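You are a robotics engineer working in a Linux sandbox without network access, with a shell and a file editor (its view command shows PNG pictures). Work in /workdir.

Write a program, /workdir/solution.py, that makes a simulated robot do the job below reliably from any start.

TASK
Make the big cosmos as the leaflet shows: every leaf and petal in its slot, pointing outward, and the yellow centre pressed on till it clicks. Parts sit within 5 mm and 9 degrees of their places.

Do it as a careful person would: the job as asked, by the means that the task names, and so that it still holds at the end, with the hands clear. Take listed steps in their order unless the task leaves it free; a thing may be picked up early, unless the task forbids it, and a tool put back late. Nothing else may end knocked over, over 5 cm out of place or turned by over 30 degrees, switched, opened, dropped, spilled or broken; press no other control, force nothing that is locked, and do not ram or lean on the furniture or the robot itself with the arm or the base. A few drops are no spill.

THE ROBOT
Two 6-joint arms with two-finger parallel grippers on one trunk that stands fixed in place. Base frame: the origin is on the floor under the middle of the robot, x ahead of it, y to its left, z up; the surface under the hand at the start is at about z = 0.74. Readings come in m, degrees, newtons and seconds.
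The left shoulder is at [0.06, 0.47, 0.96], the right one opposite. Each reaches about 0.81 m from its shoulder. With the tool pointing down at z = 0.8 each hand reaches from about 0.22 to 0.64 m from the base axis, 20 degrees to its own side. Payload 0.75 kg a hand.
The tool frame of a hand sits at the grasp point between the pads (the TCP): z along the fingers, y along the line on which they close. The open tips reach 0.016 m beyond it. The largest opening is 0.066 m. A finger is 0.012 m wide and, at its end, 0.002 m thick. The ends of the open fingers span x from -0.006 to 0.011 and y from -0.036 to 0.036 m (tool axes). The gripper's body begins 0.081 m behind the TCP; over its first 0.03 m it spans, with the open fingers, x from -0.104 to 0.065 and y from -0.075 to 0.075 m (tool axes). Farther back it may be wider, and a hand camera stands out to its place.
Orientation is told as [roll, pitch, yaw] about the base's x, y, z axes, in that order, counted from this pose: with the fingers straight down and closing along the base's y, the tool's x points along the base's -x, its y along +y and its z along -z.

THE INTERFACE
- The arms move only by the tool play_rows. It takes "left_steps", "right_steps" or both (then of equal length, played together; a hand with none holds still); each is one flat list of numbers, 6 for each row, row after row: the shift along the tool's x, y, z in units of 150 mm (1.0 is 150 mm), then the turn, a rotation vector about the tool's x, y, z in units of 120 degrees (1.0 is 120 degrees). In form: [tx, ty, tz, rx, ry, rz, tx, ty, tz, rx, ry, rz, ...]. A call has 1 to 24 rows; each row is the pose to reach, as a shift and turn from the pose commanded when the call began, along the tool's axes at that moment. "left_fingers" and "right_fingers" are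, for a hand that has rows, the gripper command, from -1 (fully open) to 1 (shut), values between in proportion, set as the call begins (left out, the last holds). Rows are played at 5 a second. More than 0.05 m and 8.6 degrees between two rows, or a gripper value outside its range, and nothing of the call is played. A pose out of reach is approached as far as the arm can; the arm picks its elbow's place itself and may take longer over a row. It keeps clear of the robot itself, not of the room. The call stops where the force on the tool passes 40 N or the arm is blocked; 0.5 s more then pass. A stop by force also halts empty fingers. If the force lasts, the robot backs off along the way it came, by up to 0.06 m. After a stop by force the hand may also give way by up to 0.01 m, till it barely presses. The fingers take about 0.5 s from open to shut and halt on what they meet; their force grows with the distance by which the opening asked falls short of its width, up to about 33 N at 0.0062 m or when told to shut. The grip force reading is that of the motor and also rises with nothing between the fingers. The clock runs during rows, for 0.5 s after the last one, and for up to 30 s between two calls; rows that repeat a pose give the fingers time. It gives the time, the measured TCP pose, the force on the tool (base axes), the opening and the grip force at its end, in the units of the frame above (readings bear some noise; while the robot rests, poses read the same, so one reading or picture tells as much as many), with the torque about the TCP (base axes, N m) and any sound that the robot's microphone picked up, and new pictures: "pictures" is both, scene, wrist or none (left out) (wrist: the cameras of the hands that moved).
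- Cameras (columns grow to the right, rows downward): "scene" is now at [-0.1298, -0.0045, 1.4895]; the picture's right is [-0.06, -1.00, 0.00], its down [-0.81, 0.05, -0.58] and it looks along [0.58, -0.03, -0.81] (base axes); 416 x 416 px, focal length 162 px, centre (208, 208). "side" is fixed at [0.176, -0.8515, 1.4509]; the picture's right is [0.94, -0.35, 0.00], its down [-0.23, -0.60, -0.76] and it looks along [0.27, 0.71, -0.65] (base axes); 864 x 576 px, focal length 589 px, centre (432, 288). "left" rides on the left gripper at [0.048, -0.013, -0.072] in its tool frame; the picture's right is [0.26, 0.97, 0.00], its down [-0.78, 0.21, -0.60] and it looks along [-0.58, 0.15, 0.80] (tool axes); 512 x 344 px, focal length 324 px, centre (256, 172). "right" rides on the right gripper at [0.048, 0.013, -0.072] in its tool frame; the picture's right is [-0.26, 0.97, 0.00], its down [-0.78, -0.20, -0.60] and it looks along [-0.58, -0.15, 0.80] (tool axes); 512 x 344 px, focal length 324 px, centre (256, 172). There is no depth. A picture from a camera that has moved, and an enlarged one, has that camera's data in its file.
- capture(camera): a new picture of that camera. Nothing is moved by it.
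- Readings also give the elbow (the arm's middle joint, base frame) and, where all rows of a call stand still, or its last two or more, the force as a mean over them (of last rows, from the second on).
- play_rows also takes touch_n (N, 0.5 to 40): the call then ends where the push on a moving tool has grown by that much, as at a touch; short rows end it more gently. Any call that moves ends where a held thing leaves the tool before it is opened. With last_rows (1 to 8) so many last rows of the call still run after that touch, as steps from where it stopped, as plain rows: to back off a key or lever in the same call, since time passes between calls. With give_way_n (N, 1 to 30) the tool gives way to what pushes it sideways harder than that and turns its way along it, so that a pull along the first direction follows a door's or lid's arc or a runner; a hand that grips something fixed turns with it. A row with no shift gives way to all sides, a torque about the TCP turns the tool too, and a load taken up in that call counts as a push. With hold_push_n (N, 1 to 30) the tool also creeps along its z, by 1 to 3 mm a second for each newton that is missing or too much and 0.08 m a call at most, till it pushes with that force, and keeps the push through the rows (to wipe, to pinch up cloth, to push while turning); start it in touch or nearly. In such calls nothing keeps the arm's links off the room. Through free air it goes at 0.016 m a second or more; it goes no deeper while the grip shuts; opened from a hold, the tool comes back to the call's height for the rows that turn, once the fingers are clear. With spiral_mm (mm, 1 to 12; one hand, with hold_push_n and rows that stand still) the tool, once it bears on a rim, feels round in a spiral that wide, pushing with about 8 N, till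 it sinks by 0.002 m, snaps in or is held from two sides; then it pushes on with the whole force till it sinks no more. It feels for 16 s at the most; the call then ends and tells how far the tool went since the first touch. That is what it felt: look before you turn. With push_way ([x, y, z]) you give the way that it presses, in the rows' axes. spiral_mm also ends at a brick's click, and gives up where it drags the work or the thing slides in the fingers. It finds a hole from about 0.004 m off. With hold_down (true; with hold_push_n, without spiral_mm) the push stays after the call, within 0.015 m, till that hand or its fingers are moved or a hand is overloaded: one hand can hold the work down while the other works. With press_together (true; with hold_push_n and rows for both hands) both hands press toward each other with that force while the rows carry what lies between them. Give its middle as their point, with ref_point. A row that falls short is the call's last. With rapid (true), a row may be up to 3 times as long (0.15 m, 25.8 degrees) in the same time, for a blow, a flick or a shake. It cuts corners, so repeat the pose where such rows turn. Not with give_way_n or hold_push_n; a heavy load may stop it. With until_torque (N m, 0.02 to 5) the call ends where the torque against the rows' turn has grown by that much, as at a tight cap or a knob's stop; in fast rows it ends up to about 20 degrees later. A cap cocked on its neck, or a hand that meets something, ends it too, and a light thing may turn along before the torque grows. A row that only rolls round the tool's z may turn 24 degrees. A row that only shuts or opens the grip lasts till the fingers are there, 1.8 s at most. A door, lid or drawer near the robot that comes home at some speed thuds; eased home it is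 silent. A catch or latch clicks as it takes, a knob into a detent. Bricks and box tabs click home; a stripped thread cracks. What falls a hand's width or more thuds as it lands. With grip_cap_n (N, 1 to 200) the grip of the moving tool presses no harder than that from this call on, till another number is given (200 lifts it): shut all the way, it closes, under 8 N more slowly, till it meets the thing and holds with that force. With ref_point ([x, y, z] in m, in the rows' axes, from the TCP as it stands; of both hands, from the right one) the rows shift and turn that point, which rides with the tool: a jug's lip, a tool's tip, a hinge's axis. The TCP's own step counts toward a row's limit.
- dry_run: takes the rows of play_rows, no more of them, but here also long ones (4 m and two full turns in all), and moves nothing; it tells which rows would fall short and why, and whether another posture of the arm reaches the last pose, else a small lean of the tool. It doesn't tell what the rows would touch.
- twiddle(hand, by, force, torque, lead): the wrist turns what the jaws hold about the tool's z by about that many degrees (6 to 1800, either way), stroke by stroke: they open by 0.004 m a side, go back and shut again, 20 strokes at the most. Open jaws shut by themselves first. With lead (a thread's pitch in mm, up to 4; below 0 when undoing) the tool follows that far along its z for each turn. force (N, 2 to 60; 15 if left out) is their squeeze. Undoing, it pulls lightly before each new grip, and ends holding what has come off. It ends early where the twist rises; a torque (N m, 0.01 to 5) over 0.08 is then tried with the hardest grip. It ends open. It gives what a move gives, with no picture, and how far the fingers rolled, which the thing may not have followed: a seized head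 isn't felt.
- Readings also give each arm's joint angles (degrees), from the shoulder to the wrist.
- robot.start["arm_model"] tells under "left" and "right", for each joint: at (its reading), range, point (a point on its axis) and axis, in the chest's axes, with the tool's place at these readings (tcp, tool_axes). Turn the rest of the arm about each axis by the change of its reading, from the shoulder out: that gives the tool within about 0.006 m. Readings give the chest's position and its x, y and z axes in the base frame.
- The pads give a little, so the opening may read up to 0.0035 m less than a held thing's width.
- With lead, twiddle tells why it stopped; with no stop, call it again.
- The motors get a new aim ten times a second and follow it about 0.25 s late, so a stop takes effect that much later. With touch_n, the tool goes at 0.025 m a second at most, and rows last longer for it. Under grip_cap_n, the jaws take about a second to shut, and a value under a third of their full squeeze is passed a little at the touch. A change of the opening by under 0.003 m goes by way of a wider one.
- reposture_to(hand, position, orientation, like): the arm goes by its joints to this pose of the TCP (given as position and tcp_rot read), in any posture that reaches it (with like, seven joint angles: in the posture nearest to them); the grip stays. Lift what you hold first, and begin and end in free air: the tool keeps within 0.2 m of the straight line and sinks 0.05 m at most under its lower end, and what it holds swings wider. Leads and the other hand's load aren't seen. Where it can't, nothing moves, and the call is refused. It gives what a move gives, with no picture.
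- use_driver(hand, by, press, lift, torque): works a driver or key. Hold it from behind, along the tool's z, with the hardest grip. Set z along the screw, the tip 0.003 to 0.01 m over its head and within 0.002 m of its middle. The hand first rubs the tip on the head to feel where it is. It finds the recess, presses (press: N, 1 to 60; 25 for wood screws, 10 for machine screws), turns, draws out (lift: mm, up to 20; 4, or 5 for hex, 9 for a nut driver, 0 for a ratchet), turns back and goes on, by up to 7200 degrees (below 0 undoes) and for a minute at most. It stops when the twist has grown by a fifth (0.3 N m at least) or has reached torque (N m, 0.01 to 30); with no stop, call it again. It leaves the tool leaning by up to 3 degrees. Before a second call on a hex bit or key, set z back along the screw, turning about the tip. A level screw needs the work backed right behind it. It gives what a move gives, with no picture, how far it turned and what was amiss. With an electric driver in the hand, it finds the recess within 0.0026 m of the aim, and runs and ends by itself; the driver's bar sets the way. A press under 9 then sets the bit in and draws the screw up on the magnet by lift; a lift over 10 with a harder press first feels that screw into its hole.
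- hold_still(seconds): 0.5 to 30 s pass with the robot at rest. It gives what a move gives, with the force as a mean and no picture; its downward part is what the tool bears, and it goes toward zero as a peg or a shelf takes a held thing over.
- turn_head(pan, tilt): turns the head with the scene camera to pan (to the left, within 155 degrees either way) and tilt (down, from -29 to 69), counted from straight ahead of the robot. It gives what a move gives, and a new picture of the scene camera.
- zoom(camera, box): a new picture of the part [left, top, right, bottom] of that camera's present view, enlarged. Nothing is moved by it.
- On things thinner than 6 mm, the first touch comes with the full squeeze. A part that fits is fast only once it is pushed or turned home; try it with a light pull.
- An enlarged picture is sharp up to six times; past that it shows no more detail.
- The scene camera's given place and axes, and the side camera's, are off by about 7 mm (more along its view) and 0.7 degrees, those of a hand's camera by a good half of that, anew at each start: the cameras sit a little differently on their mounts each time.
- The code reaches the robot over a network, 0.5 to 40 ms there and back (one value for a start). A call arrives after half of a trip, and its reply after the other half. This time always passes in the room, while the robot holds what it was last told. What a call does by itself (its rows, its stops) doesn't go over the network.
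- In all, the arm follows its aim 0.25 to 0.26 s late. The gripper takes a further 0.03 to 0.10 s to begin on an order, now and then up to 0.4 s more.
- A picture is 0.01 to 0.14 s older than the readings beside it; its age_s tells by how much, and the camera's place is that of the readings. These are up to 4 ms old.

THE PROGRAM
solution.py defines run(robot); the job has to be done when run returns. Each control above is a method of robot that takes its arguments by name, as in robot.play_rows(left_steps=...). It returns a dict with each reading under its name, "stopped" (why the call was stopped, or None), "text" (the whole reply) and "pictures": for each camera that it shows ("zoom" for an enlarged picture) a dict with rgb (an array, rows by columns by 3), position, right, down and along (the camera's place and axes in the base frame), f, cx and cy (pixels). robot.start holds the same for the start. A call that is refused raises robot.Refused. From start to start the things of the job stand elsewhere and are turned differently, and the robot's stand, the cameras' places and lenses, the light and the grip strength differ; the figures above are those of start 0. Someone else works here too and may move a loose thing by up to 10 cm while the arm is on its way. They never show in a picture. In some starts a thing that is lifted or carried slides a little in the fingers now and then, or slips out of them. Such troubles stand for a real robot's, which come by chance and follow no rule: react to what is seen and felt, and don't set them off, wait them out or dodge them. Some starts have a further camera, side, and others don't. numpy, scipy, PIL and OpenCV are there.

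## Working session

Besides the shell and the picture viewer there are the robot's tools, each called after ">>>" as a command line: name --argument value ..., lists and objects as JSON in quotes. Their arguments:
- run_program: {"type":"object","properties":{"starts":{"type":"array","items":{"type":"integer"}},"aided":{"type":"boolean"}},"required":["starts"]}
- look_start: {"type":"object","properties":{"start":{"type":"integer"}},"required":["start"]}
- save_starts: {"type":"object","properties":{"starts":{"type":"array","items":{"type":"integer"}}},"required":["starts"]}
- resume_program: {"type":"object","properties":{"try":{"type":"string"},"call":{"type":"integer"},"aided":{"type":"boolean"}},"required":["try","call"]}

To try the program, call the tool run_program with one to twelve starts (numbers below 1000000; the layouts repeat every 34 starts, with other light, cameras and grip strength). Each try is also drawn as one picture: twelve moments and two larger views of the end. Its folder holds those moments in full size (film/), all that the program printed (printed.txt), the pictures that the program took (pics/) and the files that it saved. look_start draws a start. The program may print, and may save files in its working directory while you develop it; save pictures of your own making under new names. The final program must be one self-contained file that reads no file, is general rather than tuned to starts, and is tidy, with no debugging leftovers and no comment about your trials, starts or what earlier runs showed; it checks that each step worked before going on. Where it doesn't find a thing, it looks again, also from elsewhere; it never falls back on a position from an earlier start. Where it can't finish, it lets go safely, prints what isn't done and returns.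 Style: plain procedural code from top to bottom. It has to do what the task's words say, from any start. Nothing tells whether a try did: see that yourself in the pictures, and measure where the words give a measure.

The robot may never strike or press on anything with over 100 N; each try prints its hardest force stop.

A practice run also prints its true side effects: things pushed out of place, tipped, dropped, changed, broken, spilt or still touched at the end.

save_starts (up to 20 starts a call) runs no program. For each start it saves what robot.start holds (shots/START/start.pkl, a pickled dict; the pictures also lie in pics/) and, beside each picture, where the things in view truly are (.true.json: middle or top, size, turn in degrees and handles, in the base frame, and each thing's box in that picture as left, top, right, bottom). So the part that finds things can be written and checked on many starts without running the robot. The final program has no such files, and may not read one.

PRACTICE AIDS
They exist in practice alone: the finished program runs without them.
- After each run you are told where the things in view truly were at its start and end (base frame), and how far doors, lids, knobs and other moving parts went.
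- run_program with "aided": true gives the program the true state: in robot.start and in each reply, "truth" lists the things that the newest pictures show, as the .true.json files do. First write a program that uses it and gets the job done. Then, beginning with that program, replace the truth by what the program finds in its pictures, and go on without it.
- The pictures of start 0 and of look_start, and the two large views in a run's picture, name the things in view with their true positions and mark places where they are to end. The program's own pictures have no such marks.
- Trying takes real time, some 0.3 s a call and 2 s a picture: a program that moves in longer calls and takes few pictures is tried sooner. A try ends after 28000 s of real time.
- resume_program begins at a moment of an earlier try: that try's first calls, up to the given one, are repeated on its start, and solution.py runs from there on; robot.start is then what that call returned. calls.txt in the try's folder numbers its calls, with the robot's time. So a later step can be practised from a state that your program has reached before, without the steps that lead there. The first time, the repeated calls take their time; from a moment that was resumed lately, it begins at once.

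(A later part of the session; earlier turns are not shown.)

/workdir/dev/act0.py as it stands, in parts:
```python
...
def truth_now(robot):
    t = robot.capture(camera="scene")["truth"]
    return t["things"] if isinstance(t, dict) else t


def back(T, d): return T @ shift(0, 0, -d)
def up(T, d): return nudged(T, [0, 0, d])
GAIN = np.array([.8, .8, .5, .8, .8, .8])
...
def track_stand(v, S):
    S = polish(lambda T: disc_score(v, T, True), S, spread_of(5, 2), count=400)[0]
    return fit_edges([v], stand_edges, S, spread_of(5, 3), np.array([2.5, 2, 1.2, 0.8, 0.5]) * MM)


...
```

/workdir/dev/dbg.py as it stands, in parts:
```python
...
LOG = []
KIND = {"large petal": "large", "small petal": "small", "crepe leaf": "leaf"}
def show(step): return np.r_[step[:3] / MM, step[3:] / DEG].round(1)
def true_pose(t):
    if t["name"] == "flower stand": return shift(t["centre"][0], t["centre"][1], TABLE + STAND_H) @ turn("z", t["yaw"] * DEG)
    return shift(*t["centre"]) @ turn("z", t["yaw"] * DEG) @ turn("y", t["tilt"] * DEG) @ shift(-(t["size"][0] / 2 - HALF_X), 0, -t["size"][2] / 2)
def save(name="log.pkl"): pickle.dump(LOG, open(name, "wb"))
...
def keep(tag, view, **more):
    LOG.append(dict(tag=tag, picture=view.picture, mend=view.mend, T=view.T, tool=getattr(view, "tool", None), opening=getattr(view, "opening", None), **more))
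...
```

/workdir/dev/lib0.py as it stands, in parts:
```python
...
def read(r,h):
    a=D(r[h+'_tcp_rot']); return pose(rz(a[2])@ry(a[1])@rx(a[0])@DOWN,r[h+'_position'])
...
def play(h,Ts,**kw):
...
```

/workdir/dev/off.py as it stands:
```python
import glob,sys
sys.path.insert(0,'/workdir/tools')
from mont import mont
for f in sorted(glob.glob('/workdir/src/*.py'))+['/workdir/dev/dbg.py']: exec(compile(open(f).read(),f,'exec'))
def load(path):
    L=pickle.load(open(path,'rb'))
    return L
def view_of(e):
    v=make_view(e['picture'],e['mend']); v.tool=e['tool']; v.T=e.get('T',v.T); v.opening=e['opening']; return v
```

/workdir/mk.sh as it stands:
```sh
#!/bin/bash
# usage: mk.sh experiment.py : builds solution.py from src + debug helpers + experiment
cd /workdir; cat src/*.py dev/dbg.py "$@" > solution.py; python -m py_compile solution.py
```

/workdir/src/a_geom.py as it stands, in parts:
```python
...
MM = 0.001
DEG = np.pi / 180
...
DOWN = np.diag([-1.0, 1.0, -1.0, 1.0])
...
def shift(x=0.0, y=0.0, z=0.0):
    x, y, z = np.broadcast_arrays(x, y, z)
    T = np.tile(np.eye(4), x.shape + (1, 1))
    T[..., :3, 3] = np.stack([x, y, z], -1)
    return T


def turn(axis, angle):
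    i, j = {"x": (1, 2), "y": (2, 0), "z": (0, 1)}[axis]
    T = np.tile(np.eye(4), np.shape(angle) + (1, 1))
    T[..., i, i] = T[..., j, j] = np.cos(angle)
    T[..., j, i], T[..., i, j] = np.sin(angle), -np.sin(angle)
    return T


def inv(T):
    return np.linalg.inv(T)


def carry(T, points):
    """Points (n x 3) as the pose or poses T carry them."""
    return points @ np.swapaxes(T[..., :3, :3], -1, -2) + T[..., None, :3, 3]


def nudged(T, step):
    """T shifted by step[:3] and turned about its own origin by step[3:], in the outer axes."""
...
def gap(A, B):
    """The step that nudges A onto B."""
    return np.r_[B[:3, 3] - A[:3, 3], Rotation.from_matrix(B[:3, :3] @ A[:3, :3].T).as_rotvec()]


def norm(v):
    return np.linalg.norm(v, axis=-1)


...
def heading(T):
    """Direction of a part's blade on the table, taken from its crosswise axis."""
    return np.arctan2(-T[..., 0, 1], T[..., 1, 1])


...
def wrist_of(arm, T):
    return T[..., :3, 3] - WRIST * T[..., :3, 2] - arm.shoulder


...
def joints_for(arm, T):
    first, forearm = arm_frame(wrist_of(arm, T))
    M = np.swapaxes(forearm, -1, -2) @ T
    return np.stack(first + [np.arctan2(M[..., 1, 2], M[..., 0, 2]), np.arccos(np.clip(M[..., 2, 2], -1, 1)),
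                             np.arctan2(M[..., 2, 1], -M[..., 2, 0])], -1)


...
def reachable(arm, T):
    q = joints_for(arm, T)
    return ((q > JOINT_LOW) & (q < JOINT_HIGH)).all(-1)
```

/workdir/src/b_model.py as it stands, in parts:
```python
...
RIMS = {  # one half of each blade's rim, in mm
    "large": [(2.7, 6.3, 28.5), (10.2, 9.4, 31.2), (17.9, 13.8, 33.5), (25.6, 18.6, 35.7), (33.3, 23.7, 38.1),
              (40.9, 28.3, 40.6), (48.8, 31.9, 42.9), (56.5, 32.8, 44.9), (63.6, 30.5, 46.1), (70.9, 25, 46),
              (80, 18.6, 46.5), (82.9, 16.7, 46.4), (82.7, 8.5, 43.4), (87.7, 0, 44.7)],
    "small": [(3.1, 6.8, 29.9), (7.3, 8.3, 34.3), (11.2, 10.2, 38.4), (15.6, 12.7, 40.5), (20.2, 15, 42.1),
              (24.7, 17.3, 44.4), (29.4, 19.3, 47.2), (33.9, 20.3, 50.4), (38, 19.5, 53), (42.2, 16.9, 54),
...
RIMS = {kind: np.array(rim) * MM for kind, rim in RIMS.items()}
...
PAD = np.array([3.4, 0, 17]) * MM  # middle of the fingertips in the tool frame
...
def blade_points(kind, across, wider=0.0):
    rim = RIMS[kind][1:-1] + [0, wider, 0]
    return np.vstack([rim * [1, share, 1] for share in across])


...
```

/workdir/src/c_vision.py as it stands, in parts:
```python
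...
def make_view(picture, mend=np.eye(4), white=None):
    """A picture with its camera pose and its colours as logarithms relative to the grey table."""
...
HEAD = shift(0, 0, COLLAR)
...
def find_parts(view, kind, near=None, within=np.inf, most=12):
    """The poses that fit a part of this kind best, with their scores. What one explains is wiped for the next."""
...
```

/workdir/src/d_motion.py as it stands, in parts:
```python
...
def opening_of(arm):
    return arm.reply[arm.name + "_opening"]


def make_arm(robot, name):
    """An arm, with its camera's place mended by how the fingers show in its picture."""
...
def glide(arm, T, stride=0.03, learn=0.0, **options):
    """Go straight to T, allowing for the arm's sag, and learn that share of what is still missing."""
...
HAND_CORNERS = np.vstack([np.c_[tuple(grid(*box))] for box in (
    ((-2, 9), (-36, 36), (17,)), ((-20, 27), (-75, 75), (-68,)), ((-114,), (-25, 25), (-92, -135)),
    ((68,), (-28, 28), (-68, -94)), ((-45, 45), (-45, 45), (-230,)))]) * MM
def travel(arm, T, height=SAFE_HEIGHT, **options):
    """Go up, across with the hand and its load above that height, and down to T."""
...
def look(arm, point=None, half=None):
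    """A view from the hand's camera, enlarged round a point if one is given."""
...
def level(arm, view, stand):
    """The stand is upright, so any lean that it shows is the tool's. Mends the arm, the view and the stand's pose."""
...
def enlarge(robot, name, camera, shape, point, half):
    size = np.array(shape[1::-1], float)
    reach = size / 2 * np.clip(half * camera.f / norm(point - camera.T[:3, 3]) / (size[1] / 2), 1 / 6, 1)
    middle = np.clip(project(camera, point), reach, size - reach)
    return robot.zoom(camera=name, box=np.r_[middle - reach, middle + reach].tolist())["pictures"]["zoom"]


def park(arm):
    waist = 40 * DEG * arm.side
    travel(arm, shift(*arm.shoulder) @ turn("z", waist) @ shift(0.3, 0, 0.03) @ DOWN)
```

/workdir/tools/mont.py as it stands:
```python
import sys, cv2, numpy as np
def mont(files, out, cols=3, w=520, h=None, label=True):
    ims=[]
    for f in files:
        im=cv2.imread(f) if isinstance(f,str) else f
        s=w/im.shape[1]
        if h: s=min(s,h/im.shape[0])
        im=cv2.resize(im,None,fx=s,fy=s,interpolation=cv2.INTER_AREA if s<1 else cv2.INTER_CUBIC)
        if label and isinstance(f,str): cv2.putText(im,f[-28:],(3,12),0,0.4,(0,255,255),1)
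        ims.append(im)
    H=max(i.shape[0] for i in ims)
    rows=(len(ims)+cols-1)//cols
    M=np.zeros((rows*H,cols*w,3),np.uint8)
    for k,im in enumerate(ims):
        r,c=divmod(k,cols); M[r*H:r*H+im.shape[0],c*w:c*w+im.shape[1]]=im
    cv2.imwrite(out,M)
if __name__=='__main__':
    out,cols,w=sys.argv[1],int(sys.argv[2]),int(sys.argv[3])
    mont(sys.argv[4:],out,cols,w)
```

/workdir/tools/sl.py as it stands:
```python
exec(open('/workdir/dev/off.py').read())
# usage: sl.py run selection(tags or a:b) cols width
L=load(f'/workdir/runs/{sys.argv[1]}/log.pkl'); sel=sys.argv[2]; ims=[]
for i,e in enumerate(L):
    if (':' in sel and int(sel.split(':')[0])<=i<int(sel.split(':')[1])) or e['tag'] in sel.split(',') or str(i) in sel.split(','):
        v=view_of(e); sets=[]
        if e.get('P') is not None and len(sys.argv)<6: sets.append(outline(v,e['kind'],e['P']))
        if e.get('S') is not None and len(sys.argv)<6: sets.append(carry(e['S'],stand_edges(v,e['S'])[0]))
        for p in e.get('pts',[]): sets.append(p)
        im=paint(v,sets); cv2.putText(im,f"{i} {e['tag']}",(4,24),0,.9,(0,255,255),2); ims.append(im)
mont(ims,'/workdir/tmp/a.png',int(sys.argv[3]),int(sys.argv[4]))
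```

View /workdir/tmp/a.png

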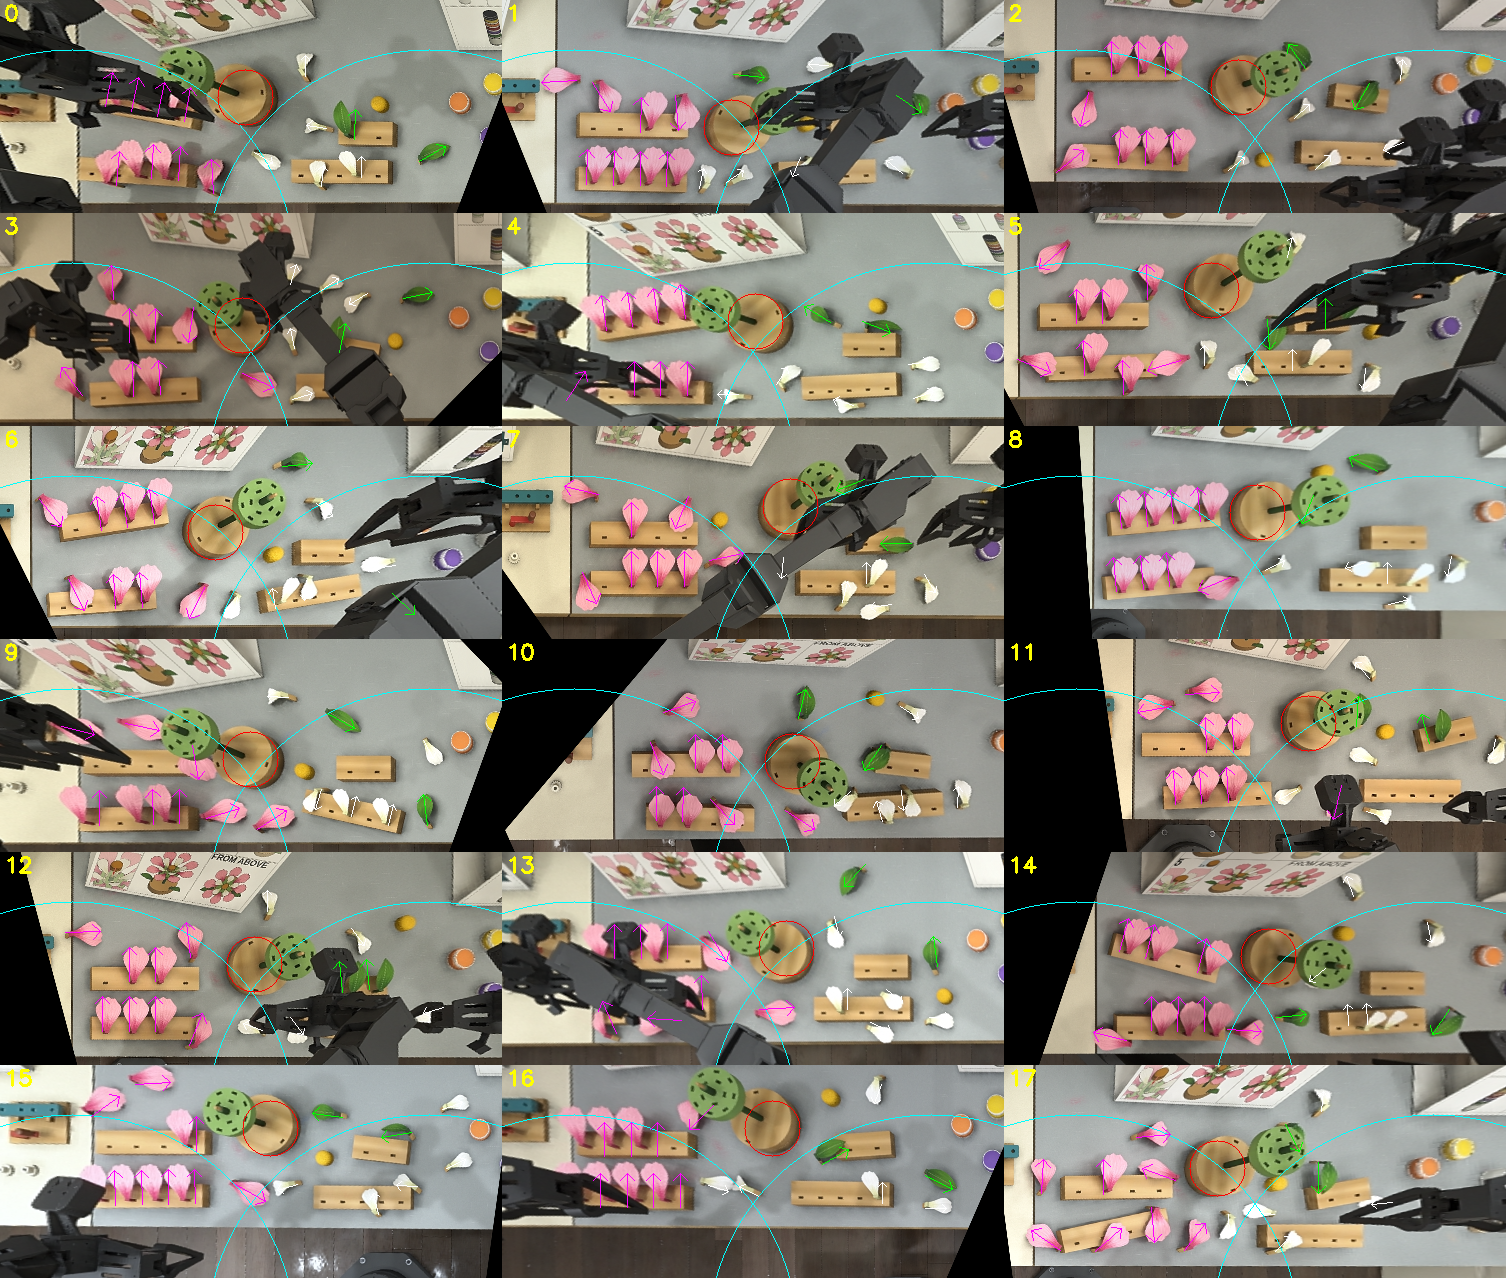

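```bash
cd /workdir; python - <<'E'
exec(open('/workdir/dev/off.py').read())
L=load('runs/010_start10/log.pkl')
print([(i,e['tag'],e.get('kind','')[:1]) for i,e in enumerate(L)])
E
python tools/sl.py 010_start10 heldz,ringz 3 520 x
```

```text
[(0, 'hover', 'l'), (1, 'near', 'l'), (2, 'at', 'l'), (3, 'held', 'l'), (4, 'heldz', 'l'), (5, 'aside', 'l'), (6, 'above', 'l'), (7, 'ten', 'l'), (8, 'down', 'l'), (9, 'after', 'l'), (10, 'hover', 'l'), (11, 'near', 'l'), (12, 'at', 'l'), (13, 'held', 'l'), (14, 'heldz', 'l'), (15, 'above', 'l'), (16, 'ten', 'l'), (17, 'down', 'l'), (18, 'after', 'l'), (19, 'ring', 'l'), (20, 'ringz', 'l'), (21, 'ring', 'l'), (22, 'ringz', 'l'), (23, 'ring', 'l'), (24, 'ringz', 'l'), (25, 'ring', 'l'), (26, 'ringz', 'l'), (27, 'ring', 'l'), (28, 'ringz', 'l'), (29, 'ring', 'l'), (30, 'ringz', 'l'), (31, 'hover', 's'), (32, 'near', 's'), (33, 'at', 's'), (34, 'held', 's'), (35, 'heldz', 's'), (36, 'above', 's'), (37, 'ten', 's'), (38, 'down', 's'), (39, 'ten', 's'), (40, 'down', 's'), (41, 'ten', 's'), (42, 'down', 's'), (43, 'ten', 's'), (44, 'down', 's'), (45, 'ring', 's'), (46, 'ringz', 's'), (47, 'ring', 's'), (48, 'ringz', 's'), (49, 'ring', 's'), (50, 'ringz', 's'), (51, 'ring', 's'), (52, 'ringz', 's')]
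```

View /workdir/tmp/a.png

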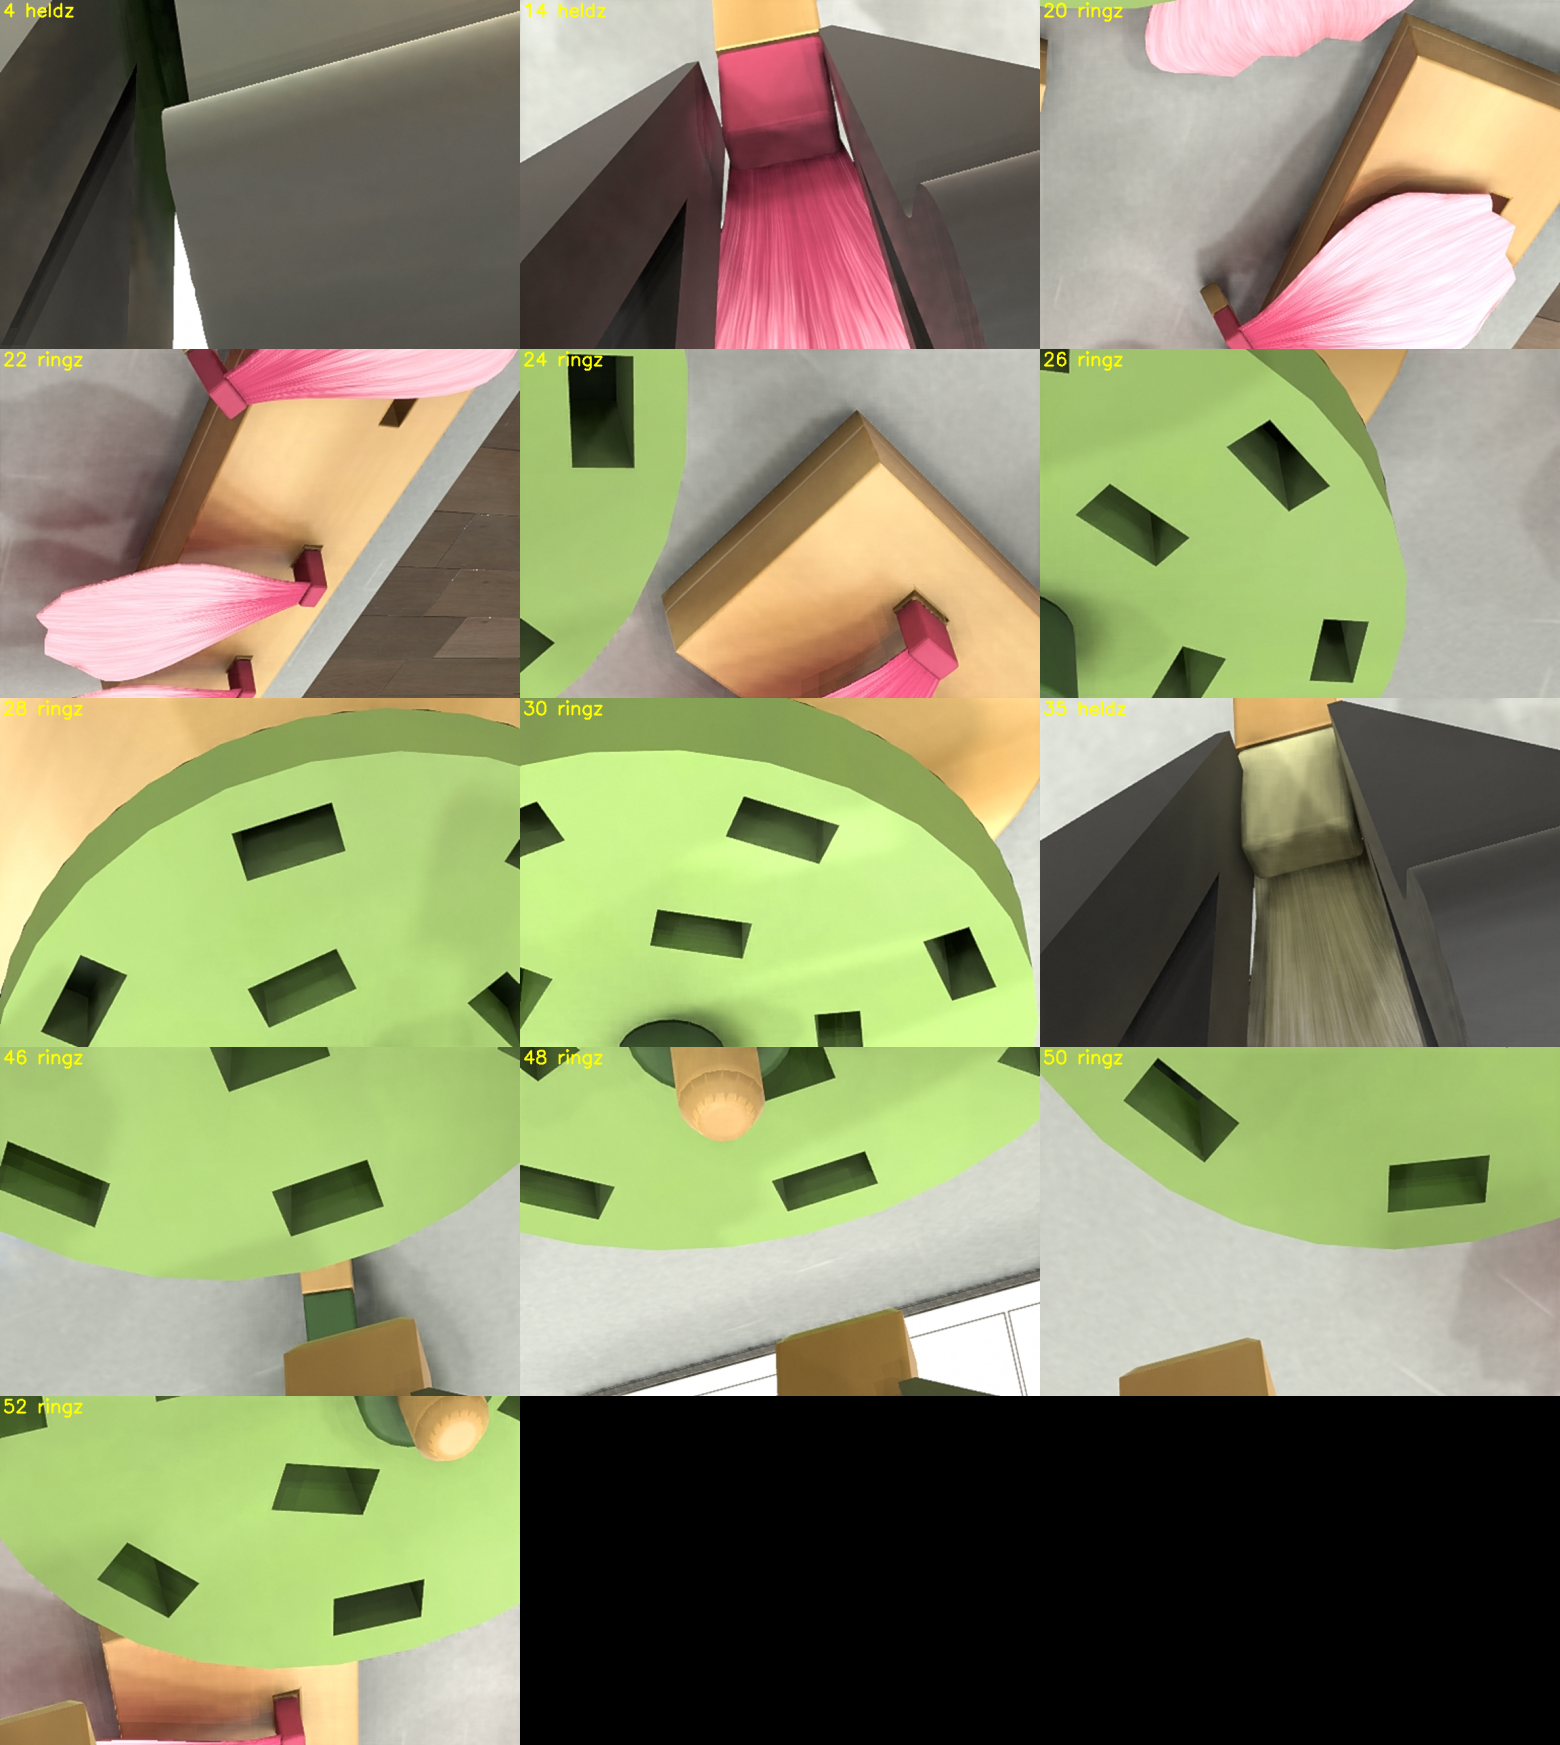

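```bash
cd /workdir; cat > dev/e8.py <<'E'


def orbit(a, kind, P, S):
    mid = carry(P, np.array([[RIMS[kind][-1, 0] * .45, 0, .028]]))[0]
    views = []
    for el, azs in ((88, (0,)), (62, range(0, 360, 60)), (36, range(30, 390, 60))):
        for az in azs:
            d = (turn("z", heading(P) + az * DEG) @ turn("y", -el * DEG))[:3, 0]
            best = None
            ray = np.array([-.36, -.1 * a.side * -1, .93]); ray /= norm(ray)
            for dist in (.2, .23, .26):
                R0 = Rotation.align_vectors([-d], [ray])[0]
                Rs = (Rotation.from_rotvec(np.outer(np.arange(0, 360, 15) * DEG, d)) * R0).as_matrix()
                T = np.tile(np.eye(4), (len(Rs), 1, 1)); T[:, :3, :3] = Rs
                T[:, :3, 3] = mid + d * dist - Rs @ a.mount[:3, 3]
                C = carry(T, HAND_CORNERS)
                ok = reachable(a, T) & (norm(wrist_of(a, T)) < .59) & (C[..., 2].min(1) > .825) & (norm(C[..., :2] - S[:2, 3]).min(1) > .13) & (C[..., 0].max(1) < .66)
                if ok.any(): best = T[ok][T[ok][:, 2, 2].argmin()]; break
            if best is not None: views.append(best)
    views.sort(key=lambda T: joints_for(a, T)[5])
    print(kind, len(views), P[:3, 3] / MM)
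    for k, T in enumerate(views):
        travel(a, T, height=.94 if k == 0 else .84, opening=.066)
        v = look(a); keep("wide", v, kind=kind, P=P)
        f = find_parts(v, kind, carry(P, blade_points(kind, (0,))).mean(0), .04, 1)
        Q = f[0][0] if f else P
        LOG[-1]["P"] = Q
        keep("zoom", look(a, carry(Q, np.array([[RIMS[kind][-1, 0] * .45, 0, .028]]))[0], RIMS[kind][-1, 0] * .45 + .016), kind=kind, P=Q, truth=P)
        LOG.pop(-2)


def run(robot):
    try:
        arms = [make_arm(robot, n) for n in ("left", "right")]
        for a in arms: park(a)
        truth = truth_now(robot); S = true_pose(truth[0])
        parts = [(KIND[t["name"]], true_pose(t)) for t in truth[1:]]
        if abs(truth[0]["centre"][1] + .0) > .09 and truth[0]["centre"][1] < 0 and norm(S[:2, 3] - arms[1].shoulder[:2]) < .56:
            a = arms[1]
            d = S[:2, 3] - a.shoulder[:2]; yaw = np.arctan2(d[1], d[0])
            G = shift(*S[:3, 3]) @ turn("z", yaw + np.pi) @ shift(0, 0, .005) @ turn("y", 10 * DEG) @ turn("z", np.pi) @ DOWN @ shift(*-PAD)
            travel(a, back(G, .07), opening=.05); glide(a, back(G, .05), learn=1)
            v = look(a); U, s = track_stand(v, S); U = level(a, v, U); keep("stand", v, S=U); print("stand", s, show(gap(S, U)))
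            G = nudged(G, U[:3, 3] - S[:3, 3])
            for b in (.025, .008, 0, 0): print(show(glide(a, back(G, b), learn=GAIN)))
            print("f0", robot.hold_still(seconds=.5)["right_force"])
            play(a, [a.aim] * 4, opening=0); print("shut", opening_of(a)); keep("grip", look(a))
            for h in (.01, .02): print("lift", show(glide(a, up(G, h), .005)), robot.hold_still(seconds=.5)["right_force"]); keep("lift", look(a))
            piv = shift(*U[:3, 3]); G2 = shift(-.09, -.02) @ piv @ turn("z", 70 * DEG) @ inv(piv) @ G
            print("move", show(glide(a, up(G2, .02), .01)), a.reply["stopped"]); keep("moved", look(a))
            print("down", show(glide(a, up(G2, -.003), .004)), robot.hold_still(seconds=.5)["right_force"]); keep("down", look(a))
            play(a, [a.aim] * 3, opening=.04); glide(a, back(G2, .06)); keep("left", look(a)); park(a)
            for x in (.42, .6):
                for y in (-.45, 0, .45):
                    p = robot.start["pictures"]["scene"]
                    keep("tile", make_view(enlarge(robot, "scene", make_view(p), p["rgb"].shape, np.array([x, y, .76]), .25)))
            return
        for kind in RIMS:
            a = arms[kind != "large"]
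            def merit(P):
                others = [norm((Q @ HEAD)[:2, 3] - (P @ HEAD)[:2, 3]) for k, Q in parts if Q is not P]
                return min(min(others), .15) - abs(norm(P[:2, 3] - a.shoulder[:2]) - .36) + min(norm(P[:2, 3] - S[:2, 3]), .35) + .1 * (P[2, 2] < .95)
            P = max([P for k, P in parts if k == kind], key=merit)
            orbit(a, kind, P, S); park(a)
    finally: save()
E
./mk.sh dev/act0.py dev/e8.py; python - <<'E'
import json
for s in range(20):
    t=json.load(open(f'/workdir/shots/{s}/pics/000_scene.true.json'))['things'][0]; print(s,t['centre'][:2],t['yaw'],end=' | ')
E
```

```text
0 [0.524, 0.013] -68.0 | 1 [0.445, 0.056] 81.0 | 2 [0.55, 0.044] -150.0 | 3 [0.484, 0.022] -89.0 | 4 [0.495, -0.007] -48.0 | 5 [0.575, 0.113] -24.0 | 6 [0.501, 0.092] 144.0 | 7 [0.569, -0.1] 3.0 | 8 [0.552, -0.008] -176.0 | 9 [0.463, 0.0] -90.0 | 10 [0.457, -0.105] -87.0 | 11 [0.558, -0.142] -99.0 | 12 [0.485, -0.011] -174.0 | 13 [0.525, -0.088] 169.0 | 14 [0.506, -0.035] -6.0 | 15 [0.613, -0.051] -111.0 | 16 [0.612, -0.052] 170.0 | 17 [0.508, 0.097] -3.0 | 18 [0.572, 0.191] -4.0 | 19 [0.5, 0.045] -84.0 | 
```

>>> run_program --starts '[10,0,2,4]'

```text
start 10: the program crashed; ended at 7 s after 3 calls; force stops 0; side effects: none; picture: runs/011_start10/film.png
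truly, at the start (base frame, m): flower stand middle [0.457, -0.105, 0.816], turned -87.0 degrees; large petal middle [0.347, 0.253, 0.767], turned -1.0 degrees; large petal middle [0.345, 0.183, 0.767], turned -1.0 degrees; large petal middle [0.325, 0.079, 0.752], turned -136.0 degrees; large petal middle [0.304, -0.123, 0.742], turned -123.0 degrees; large petal middle [0.601, 0.193, 0.742], turned -72.0 degrees; large petal middle [0.466, 0.252, 0.752], turned -159.0 degrees; large petal middle [0.484, 0.15, 0.767], turned 0.0 degrees; large petal middle [0.484, 0.08, 0.767], turned 0.0 degrees; small petal middle [0.587, -0.413, 0.742], turned -123.0 degrees; small petal middle [0.361, -0.236, 0.747], turned 131.0 degrees; small petal middle [0.364, -0.54, 0.742], turned -3.0 degrees; small petal middle [0.327, -0.334, 0.752], turned 16.0 degrees; small petal middle [0.355, -0.394, 0.752], turned -176.0 degrees; crepe leaf middle [0.466, -0.317, 0.746], turned 146.0 degrees; crepe leaf middle [0.609, -0.13, 0.742], turned -13.0 degrees
truly, at the end (base frame, m): flower stand middle [0.457, -0.105, 0.816], turned -87.0 degrees; large petal middle [0.347, 0.253, 0.767], turned -1.0 degrees; large petal middle [0.345, 0.183, 0.767], turned -1.0 degrees; large petal middle [0.325, 0.079, 0.752], turned -136.0 degrees; large petal middle [0.304, -0.123, 0.742], turned -123.0 degrees; large petal middle [0.601, 0.193, 0.742], turned -72.0 degrees; large petal middle [0.466, 0.252, 0.752], turned -159.0 degrees; large petal middle [0.484, 0.15, 0.767], turned 0.0 degrees; large petal middle [0.484, 0.08, 0.767], turned 0.0 degrees; small petal middle [0.587, -0.413, 0.742], turned -123.0 degrees; small petal middle [0.361, -0.236, 0.747], turned 131.0 degrees;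 small petal middle [0.364, -0.54, 0.742], turned -3.0 degrees; small petal middle [0.327, -0.334, 0.752], turned 16.0 degrees; small petal middle [0.355, -0.394, 0.752], turned -176.0 degrees; crepe leaf middle [0.466, -0.317, 0.746], turned 146.0 degrees; crepe leaf middle [0.609, -0.13, 0.742], turned -13.0 degrees
Traceback (most recent call last):
  File "solution.py", line 784, in run
    truth = truth_now(robot); S = true_pose(truth[0])
  File "solution.py", line 669, in truth_now
    t = robot.capture(camera="scene")["truth"]
        ~~~~~~~~~~~~~~~~~~~~~~~~~~~~~^^^^^^^^^
KeyError: 'truth'

start 0: the program crashed; ended at 8 s after 3 calls; force stops 0; side effects: none; picture: runs/011_start0/film.png
truly, at the start (base frame, m): flower stand middle [0.524, 0.013, 0.816], turned -68.0 degrees; large petal middle [0.315, 0.1, 0.742], turned 3.0 degrees; large petal middle [0.337, 0.349, 0.749], turned -4.0 degrees; large petal middle [0.355, 0.258, 0.767], turned -4.0 degrees; large petal middle [0.35, 0.188, 0.767], turned -4.0 degrees; large petal middle [0.544, 0.373, 0.767], turned -11.0 degrees; large petal middle [0.531, 0.305, 0.767], turned -11.0 degrees; large petal middle [0.519, 0.236, 0.767], turned -11.0 degrees; large petal middle [0.506, 0.167, 0.767], turned -11.0 degrees; small petal middle [0.364, -0.033, 0.742], turned -122.0 degrees; small petal middle [0.606, -0.144, 0.742], turned -1.0 degrees; small petal middle [0.317, -0.189, 0.752], turned -5.0 degrees; small petal middle [0.34, -0.291, 0.772], turned 0.0 degrees; small petal middle [0.445, -0.173, 0.742], turned 81.0 degrees; crepe leaf middle [0.453, -0.274, 0.77], turned -1.0 degrees; crepe leaf middle [0.375, -0.478, 0.742], turned -61.0 degrees
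truly, at the end (base frame, m): flower stand middle [0.524, 0.013, 0.816], turned -68.0 degrees; large petal middle [0.315, 0.1, 0.742], turned 3.0 degrees; large petal middle [0.337, 0.349, 0.749], turned -4.0 degrees; large petal middle [0.355, 0.258, 0.767], turned -4.0 degrees; large petal middle [0.35, 0.188, 0.767], turned -4.0 degrees; large petal middle [0.544, 0.373, 0.767], turned -11.0 degrees; large petal middle [0.531, 0.305, 0.767], turned -11.0 degrees; large petal middle [0.519, 0.236, 0.767], turned -11.0 degrees; large petal middle [0.506, 0.167, 0.767], turned -11.0 degrees; small petal middle [0.364, -0.033, 0.742], turned -122.0 degrees; small petal middle [0.606, -0.144, 0.742], turned -1.0 degrees; small petal middle [0.317, -0.189, 0.752], turned -5.0 degrees; small petal middle [0.34, -0.291, 0.772], turned 0.0 degrees; small petal middle [0.445, -0.173, 0.742], turned 81.0 degrees; crepe leaf middle [0.453, -0.274, 0.77], turned -1.0 degrees; crepe leaf middle [0.375, -0.478, 0.742], turned -61.0 degrees
Traceback (most recent call last):
  File "solution.py", line 784, in run
    truth = truth_now(robot); S = true_pose(truth[0])
  File "solution.py", line 669, in truth_now
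    t = robot.capture(camera="scene")["truth"]
        ~~~~~~~~~~~~~~~~~~~~~~~~~~~~~^^^^^^^^^
KeyError: 'truth'

start 2: the program crashed; ended at 9 s after 3 calls; force stops 0; side effects: none; picture: runs/011_start2/film.png
truly, at the start (base frame, m): flower stand middle [0.55, 0.044, 0.816], turned -150.0 degrees; large petal middle [0.354, 0.487, 0.752], turned -51.0 degrees; large petal middle [0.393, 0.356, 0.767], turned -2.0 degrees; large petal middle [0.39, 0.286, 0.767], turned -2.0 degrees; large petal middle [0.388, 0.216, 0.767], turned -2.0 degrees; large petal middle [0.492, 0.448, 0.742], turned 166.0 degrees; large petal middle [0.624, 0.376, 0.767], turned 0.0 degrees; large petal middle [0.624, 0.306, 0.767], turned 0.0 degrees; large petal middle [0.625, 0.236, 0.767], turned 0.0 degrees; small petal middle [0.348, 0.048, 0.742], turned -50.0 degrees; small petal middle [0.353, -0.179, 0.752], turned -48.0 degrees; small petal middle [0.486, -0.124, 0.742], turned -47.0 degrees; small petal middle [0.596, -0.386, 0.742], turned -5.0 degrees; small petal middle [0.395, -0.365, 0.752], turned 114.0 degrees; crepe leaf middle [0.526, -0.282, 0.752], turned 149.0 degrees; crepe leaf middle [0.631, -0.111, 0.742], turned 36.0 degrees
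truly, at the end (base frame, m): flower stand middle [0.55, 0.044, 0.816], turned -150.0 degrees; large petal middle [0.354, 0.487, 0.752], turned -51.0 degrees; large petal middle [0.393, 0.356, 0.767], turned -2.0 degrees; large petal middle [0.39, 0.286, 0.767], turned -2.0 degrees; large petal middle [0.388, 0.216, 0.767], turned -2.0 degrees; large petal middle [0.492, 0.448, 0.742], turned 166.0 degrees; large petal middle [0.624, 0.376, 0.767], turned 0.0 degrees; large petal middle [0.624, 0.306, 0.767], turned 0.0 degrees; large petal middle [0.625, 0.236, 0.767], turned 0.0 degrees; small petal middle [0.348, 0.048, 0.742], turned -50.0 degrees; small petal middle [0.353, -0.179, 0.752], turned -48.0 degrees; small petal middle [0.486, -0.124, 0.742], turned -47.0 degrees; small petal middle [0.596, -0.386, 0.742], turned -5.0 degrees; small petal middle [0.395, -0.365, 0.752], turned 114.0 degrees; crepe leaf middle [0.526, -0.282, 0.752], turned 149.0 degrees; crepe leaf middle [0.631, -0.111, 0.742], turned 36.0 degrees
Traceback (most recent call last):
  File "solution.py", line 784, in run
    truth = truth_now(robot); S = true_pose(truth[0])
  File "solution.py", line 669, in truth_now
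    t = robot.capture(camera="scene")["truth"]
        ~~~~~~~~~~~~~~~~~~~~~~~~~~~~~^^^^^^^^^
KeyError: 'truth'

start 4: the program crashed; ended at 9 s after 3 calls; force stops 0; side effects: none; picture: runs/011_start4/film.png
truly, at the start (base frame, m): flower stand middle [0.495, -0.007, 0.816], turned -48.0 degrees; large petal middle [0.325, 0.465, 0.742], turned -32.0 degrees; large petal middle [0.345, 0.312, 0.767], turned 0.0 degrees; large petal middle [0.345, 0.242, 0.767], turned 0.0 degrees; large petal middle [0.345, 0.172, 0.767], turned 0.0 degrees; large petal middle [0.517, 0.392, 0.767], turned 8.0 degrees; large petal middle [0.527, 0.323, 0.767], turned 8.0 degrees; large petal middle [0.537, 0.254, 0.767], turned 8.0 degrees; large petal middle [0.547, 0.184, 0.767], turned 8.0 degrees; small petal middle [0.351, -0.076, 0.742], turned -32.0 degrees; small petal middle [0.385, -0.436, 0.742], turned -81.0 degrees; small petal middle [0.303, 0.065, 0.742], turned 90.0 degrees; small petal middle [0.281, -0.238, 0.743], turned 72.0 degrees; small petal middle [0.301, -0.448, 0.742], turned -73.0 degrees; crepe leaf middle [0.48, -0.326, 0.744], turned -111.0 degrees; crepe leaf middle [0.514, -0.171, 0.742], turned 58.0 degrees
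truly, at the end (base frame, m): flower stand middle [0.495, -0.007, 0.816], turned -48.0 degrees; large petal middle [0.325, 0.465, 0.742], turned -32.0 degrees; large petal middle [0.345, 0.312, 0.767], turned 0.0 degrees; large petal middle [0.345, 0.242, 0.767], turned 0.0 degrees; large petal middle [0.345, 0.172, 0.767], turned 0.0 degrees; large petal middle [0.517, 0.392, 0.767], turned 8.0 degrees; large petal middle [0.527, 0.323, 0.767], turned 8.0 degrees; large petal middle [0.537, 0.254, 0.767], turned 8.0 degrees; large petal middle [0.547, 0.184, 0.767], turned 8.0 degrees; small petal middle [0.351, -0.076, 0.742], turned -32.0 degrees; small petal middle [0.385, -0.436, 0.742], turned -81.0 degrees; small petal middle [0.303, 0.065, 0.742], turned 90.0 degrees; small petal middle [0.281, -0.238, 0.743], turned 72.0 degrees; small petal middle [0.301, -0.448, 0.742], turned -73.0 degrees; crepe leaf middle [0.48, -0.326, 0.744], turned -111.0 degrees; crepe leaf middle [0.514, -0.171, 0.742], turned 58.0 degrees
Traceback (most recent call last):
  File "solution.py", line 784, in run
    truth = truth_now(robot); S = true_pose(truth[0])
  File "solution.py", line 669, in truth_now
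    t = robot.capture(camera="scene")["truth"]
        ~~~~~~~~~~~~~~~~~~~~~~~~~~~~~^^^^^^^^^
KeyError: 'truth'
```

>>> run_program --starts '[10,0,4]' --aided true

```text
start 10: the program ran to its end; ended at 40 s after 35 calls; force stops 0; side effects: none; picture: runs/012_start10/film.png
truly, at the start (base frame, m): flower stand middle [0.457, -0.105, 0.816], turned -87.0 degrees; large petal middle [0.347, 0.253, 0.767], turned -1.0 degrees; large petal middle [0.345, 0.183, 0.767], turned -1.0 degrees; large petal middle [0.325, 0.079, 0.752], turned -136.0 degrees; large petal middle [0.304, -0.123, 0.742], turned -123.0 degrees; large petal middle [0.601, 0.193, 0.742], turned -72.0 degrees; large petal middle [0.466, 0.252, 0.752], turned -159.0 degrees; large petal middle [0.484, 0.15, 0.767], turned 0.0 degrees; large petal middle [0.484, 0.08, 0.767], turned 0.0 degrees; small petal middle [0.587, -0.413, 0.742], turned -123.0 degrees; small petal middle [0.361, -0.236, 0.747], turned 131.0 degrees; small petal middle [0.364, -0.54, 0.742], turned -3.0 degrees; small petal middle [0.327, -0.334, 0.752], turned 16.0 degrees; small petal middle [0.355, -0.394, 0.752], turned -176.0 degrees; crepe leaf middle [0.466, -0.317, 0.746], turned 146.0 degrees; crepe leaf middle [0.609, -0.13, 0.742], turned -13.0 degrees
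truly, at the end (base frame, m): flower stand middle [0.368, -0.125, 0.816], turned -21.0 degrees; large petal middle [0.347, 0.253, 0.767], turned -1.0 degrees; large petal middle [0.345, 0.183, 0.767], turned -1.0 degrees; large petal middle [0.325, 0.079, 0.752], turned -136.0 degrees; large petal middle [0.274, -0.13, 0.743], turned -113.0 degrees; large petal middle [0.601, 0.193, 0.742], turned -72.0 degrees; large petal middle [0.466, 0.252, 0.752], turned -159.0 degrees; large petal middle [0.484, 0.15, 0.767], turned 0.0 degrees; large petal middle [0.484, 0.08, 0.767], turned 0.0 degrees; small petal middle [0.587, -0.413, 0.742], turned -123.0 degrees; small petal middle [0.361, -0.239, 0.748], turned 136.0 degrees; small petal middle [0.364, -0.54, 0.742], turned -3.0 degrees; small petal middle [0.327, -0.334, 0.752], turned 16.0 degrees; small petal middle [0.355, -0.394, 0.752], turned -176.0 degrees; crepe leaf middle [0.466, -0.317, 0.746], turned 146.0 degrees; crepe leaf middle [0.609, -0.13, 0.742], turned -13.0 degrees
stand 0.9794871794871794 [ 3.4 -5.  -4.  -0.   0.   3.6]
[ 2.1  2.4  2.5  0.2 -0.5 -0.2]
[-1.  -1.4 -0.6 -0.2  0.4  0.3]
[-0.5 -1.1 -1.7 -0.3  0.4  0.1]
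[ 0.6  0.2  1.4  0.2 -0.1  0.2]
f0 [-3.3, -2.1, 2.3]
shut 0.0155
lift [ 2.2  3.7 11.2  1.1 -0.9  0.1] [-2.0, -1.0, -3.7]
lift [ 3.9  5.1 19.5  1.7 -1.5 -0.3] [-2.6, -3.0, -10.1]
move [-2.8  6.  19.4  1.9 -1.2  0.4] None
down [-1.2  2.6 -1.8  0.5 -0.2  0.1] [-2.4, -3.4, 10.5]

start 0: the program ran to its end; ended at 228 s after 136 calls; force stops 0; side effects: none; picture: runs/012_start0/film.png
truly, at the start (base frame, m): flower stand middle [0.524, 0.013, 0.816], turned -68.0 degrees; large petal middle [0.315, 0.1, 0.742], turned 3.0 degrees; large petal middle [0.337, 0.349, 0.749], turned -4.0 degrees; large petal middle [0.355, 0.258, 0.767], turned -4.0 degrees; large petal middle [0.35, 0.188, 0.767], turned -4.0 degrees; large petal middle [0.544, 0.373, 0.767], turned -11.0 degrees; large petal middle [0.531, 0.305, 0.767], turned -11.0 degrees; large petal middle [0.519, 0.236, 0.767], turned -11.0 degrees; large petal middle [0.506, 0.167, 0.767], turned -11.0 degrees; small petal middle [0.364, -0.033, 0.742], turned -122.0 degrees; small petal middle [0.606, -0.144, 0.742], turned -1.0 degrees; small petal middle [0.317, -0.189, 0.752], turned -5.0 degrees; small petal middle [0.34, -0.291, 0.772], turned 0.0 degrees; small petal middle [0.445, -0.173, 0.742], turned 81.0 degrees; crepe leaf middle [0.453, -0.274, 0.77], turned -1.0 degrees; crepe leaf middle [0.375, -0.478, 0.742], turned -61.0 degrees
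truly, at the end (base frame, m): flower stand middle [0.524, 0.013, 0.816], turned -68.0 degrees; large petal middle [0.315, 0.1, 0.742], turned 3.0 degrees; large petal middle [0.337, 0.349, 0.749], turned -4.0 degrees; large petal middle [0.355, 0.258, 0.767], turned -4.0 degrees; large petal middle [0.35, 0.188, 0.767], turned -4.0 degrees; large petal middle [0.544, 0.373, 0.767], turned -11.0 degrees; large petal middle [0.531, 0.305, 0.767], turned -11.0 degrees; large petal middle [0.519, 0.236, 0.767], turned -11.0 degrees; large petal middle [0.506, 0.167, 0.767], turned -11.0 degrees; small petal middle [0.364, -0.033, 0.742], turned -122.0 degrees; small petal middle [0.606, -0.144, 0.742], turned -1.0 degrees; small petal middle [0.317, -0.189, 0.752], turned -5.0 degrees; small petal middle [0.34, -0.291, 0.772], turned 0.0 degrees; small petal middle [0.445, -0.173, 0.742], turned 81.0 degrees; crepe leaf middle [0.453, -0.274, 0.77], turned -1.0 degrees; crepe leaf middle [0.375, -0.478, 0.742], turned -61.0 degrees
large 13 [289.  352.4 740.7]
small 12 [ 281.3 -185.9  741.4]
leaf 13 [ 352.7 -437.7  740.5]

start 4: the program ran to its end; ended at 191 s after 116 calls; force stops 0; side effects: none; picture: runs/012_start4/film.png
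truly, at the start (base frame, m): flower stand middle [0.495, -0.007, 0.816], turned -48.0 degrees; large petal middle [0.325, 0.465, 0.742], turned -32.0 degrees; large petal middle [0.345, 0.312, 0.767], turned 0.0 degrees; large petal middle [0.345, 0.242, 0.767], turned 0.0 degrees; large petal middle [0.345, 0.172, 0.767], turned 0.0 degrees; large petal middle [0.517, 0.392, 0.767], turned 8.0 degrees; large petal middle [0.527, 0.323, 0.767], turned 8.0 degrees; large petal middle [0.537, 0.254, 0.767], turned 8.0 degrees; large petal middle [0.547, 0.184, 0.767], turned 8.0 degrees; small petal middle [0.351, -0.076, 0.742], turned -32.0 degrees; small petal middle [0.385, -0.436, 0.742], turned -81.0 degrees; small petal middle [0.303, 0.065, 0.742], turned 90.0 degrees; small petal middle [0.281, -0.238, 0.743], turned 72.0 degrees; small petal middle [0.301, -0.448, 0.742], turned -73.0 degrees; crepe leaf middle [0.48, -0.326, 0.744], turned -111.0 degrees; crepe leaf middle [0.514, -0.171, 0.742], turned 58.0 degrees
truly, at the end (base frame, m): flower stand middle [0.495, -0.007, 0.816], turned -48.0 degrees; large petal middle [0.325, 0.465, 0.742], turned -32.0 degrees; large petal middle [0.345, 0.312, 0.767], turned 0.0 degrees; large petal middle [0.345, 0.242, 0.767], turned 0.0 degrees; large petal middle [0.345, 0.172, 0.767], turned 0.0 degrees; large petal middle [0.517, 0.392, 0.767], turned 8.0 degrees; large petal middle [0.527, 0.323, 0.767], turned 8.0 degrees; large petal middle [0.537, 0.254, 0.767], turned 8.0 degrees; large petal middle [0.547, 0.184, 0.767], turned 8.0 degrees; small petal middle [0.351, -0.076, 0.742], turned -32.0 degrees; small petal middle [0.385, -0.436, 0.742], turned -81.0 degrees; small petal middle [0.303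, 0.065, 0.742], turned 90.0 degrees; small petal middle [0.281, -0.238, 0.743], turned 72.0 degrees; small petal middle [0.301, -0.448, 0.742], turned -73.0 degrees; crepe leaf middle [0.48, -0.326, 0.744], turned -111.0 degrees; crepe leaf middle [0.514, -0.171, 0.742], turned 58.0 degrees
large 12 [283.6 490.9 740.5]
small 12 [ 269.5 -273.5  744.7]
leaf 10 [ 495.7 -285.1  758.3]
```

```bash
cd /workdir; python tools/sl.py 012_start10 stand,grip,moved,left,tile 4 400 x; cp tmp/a.png tmp/b.png;  python tools/sl.py 012_start0 0:38 6 290
```

```text
(no output)
```

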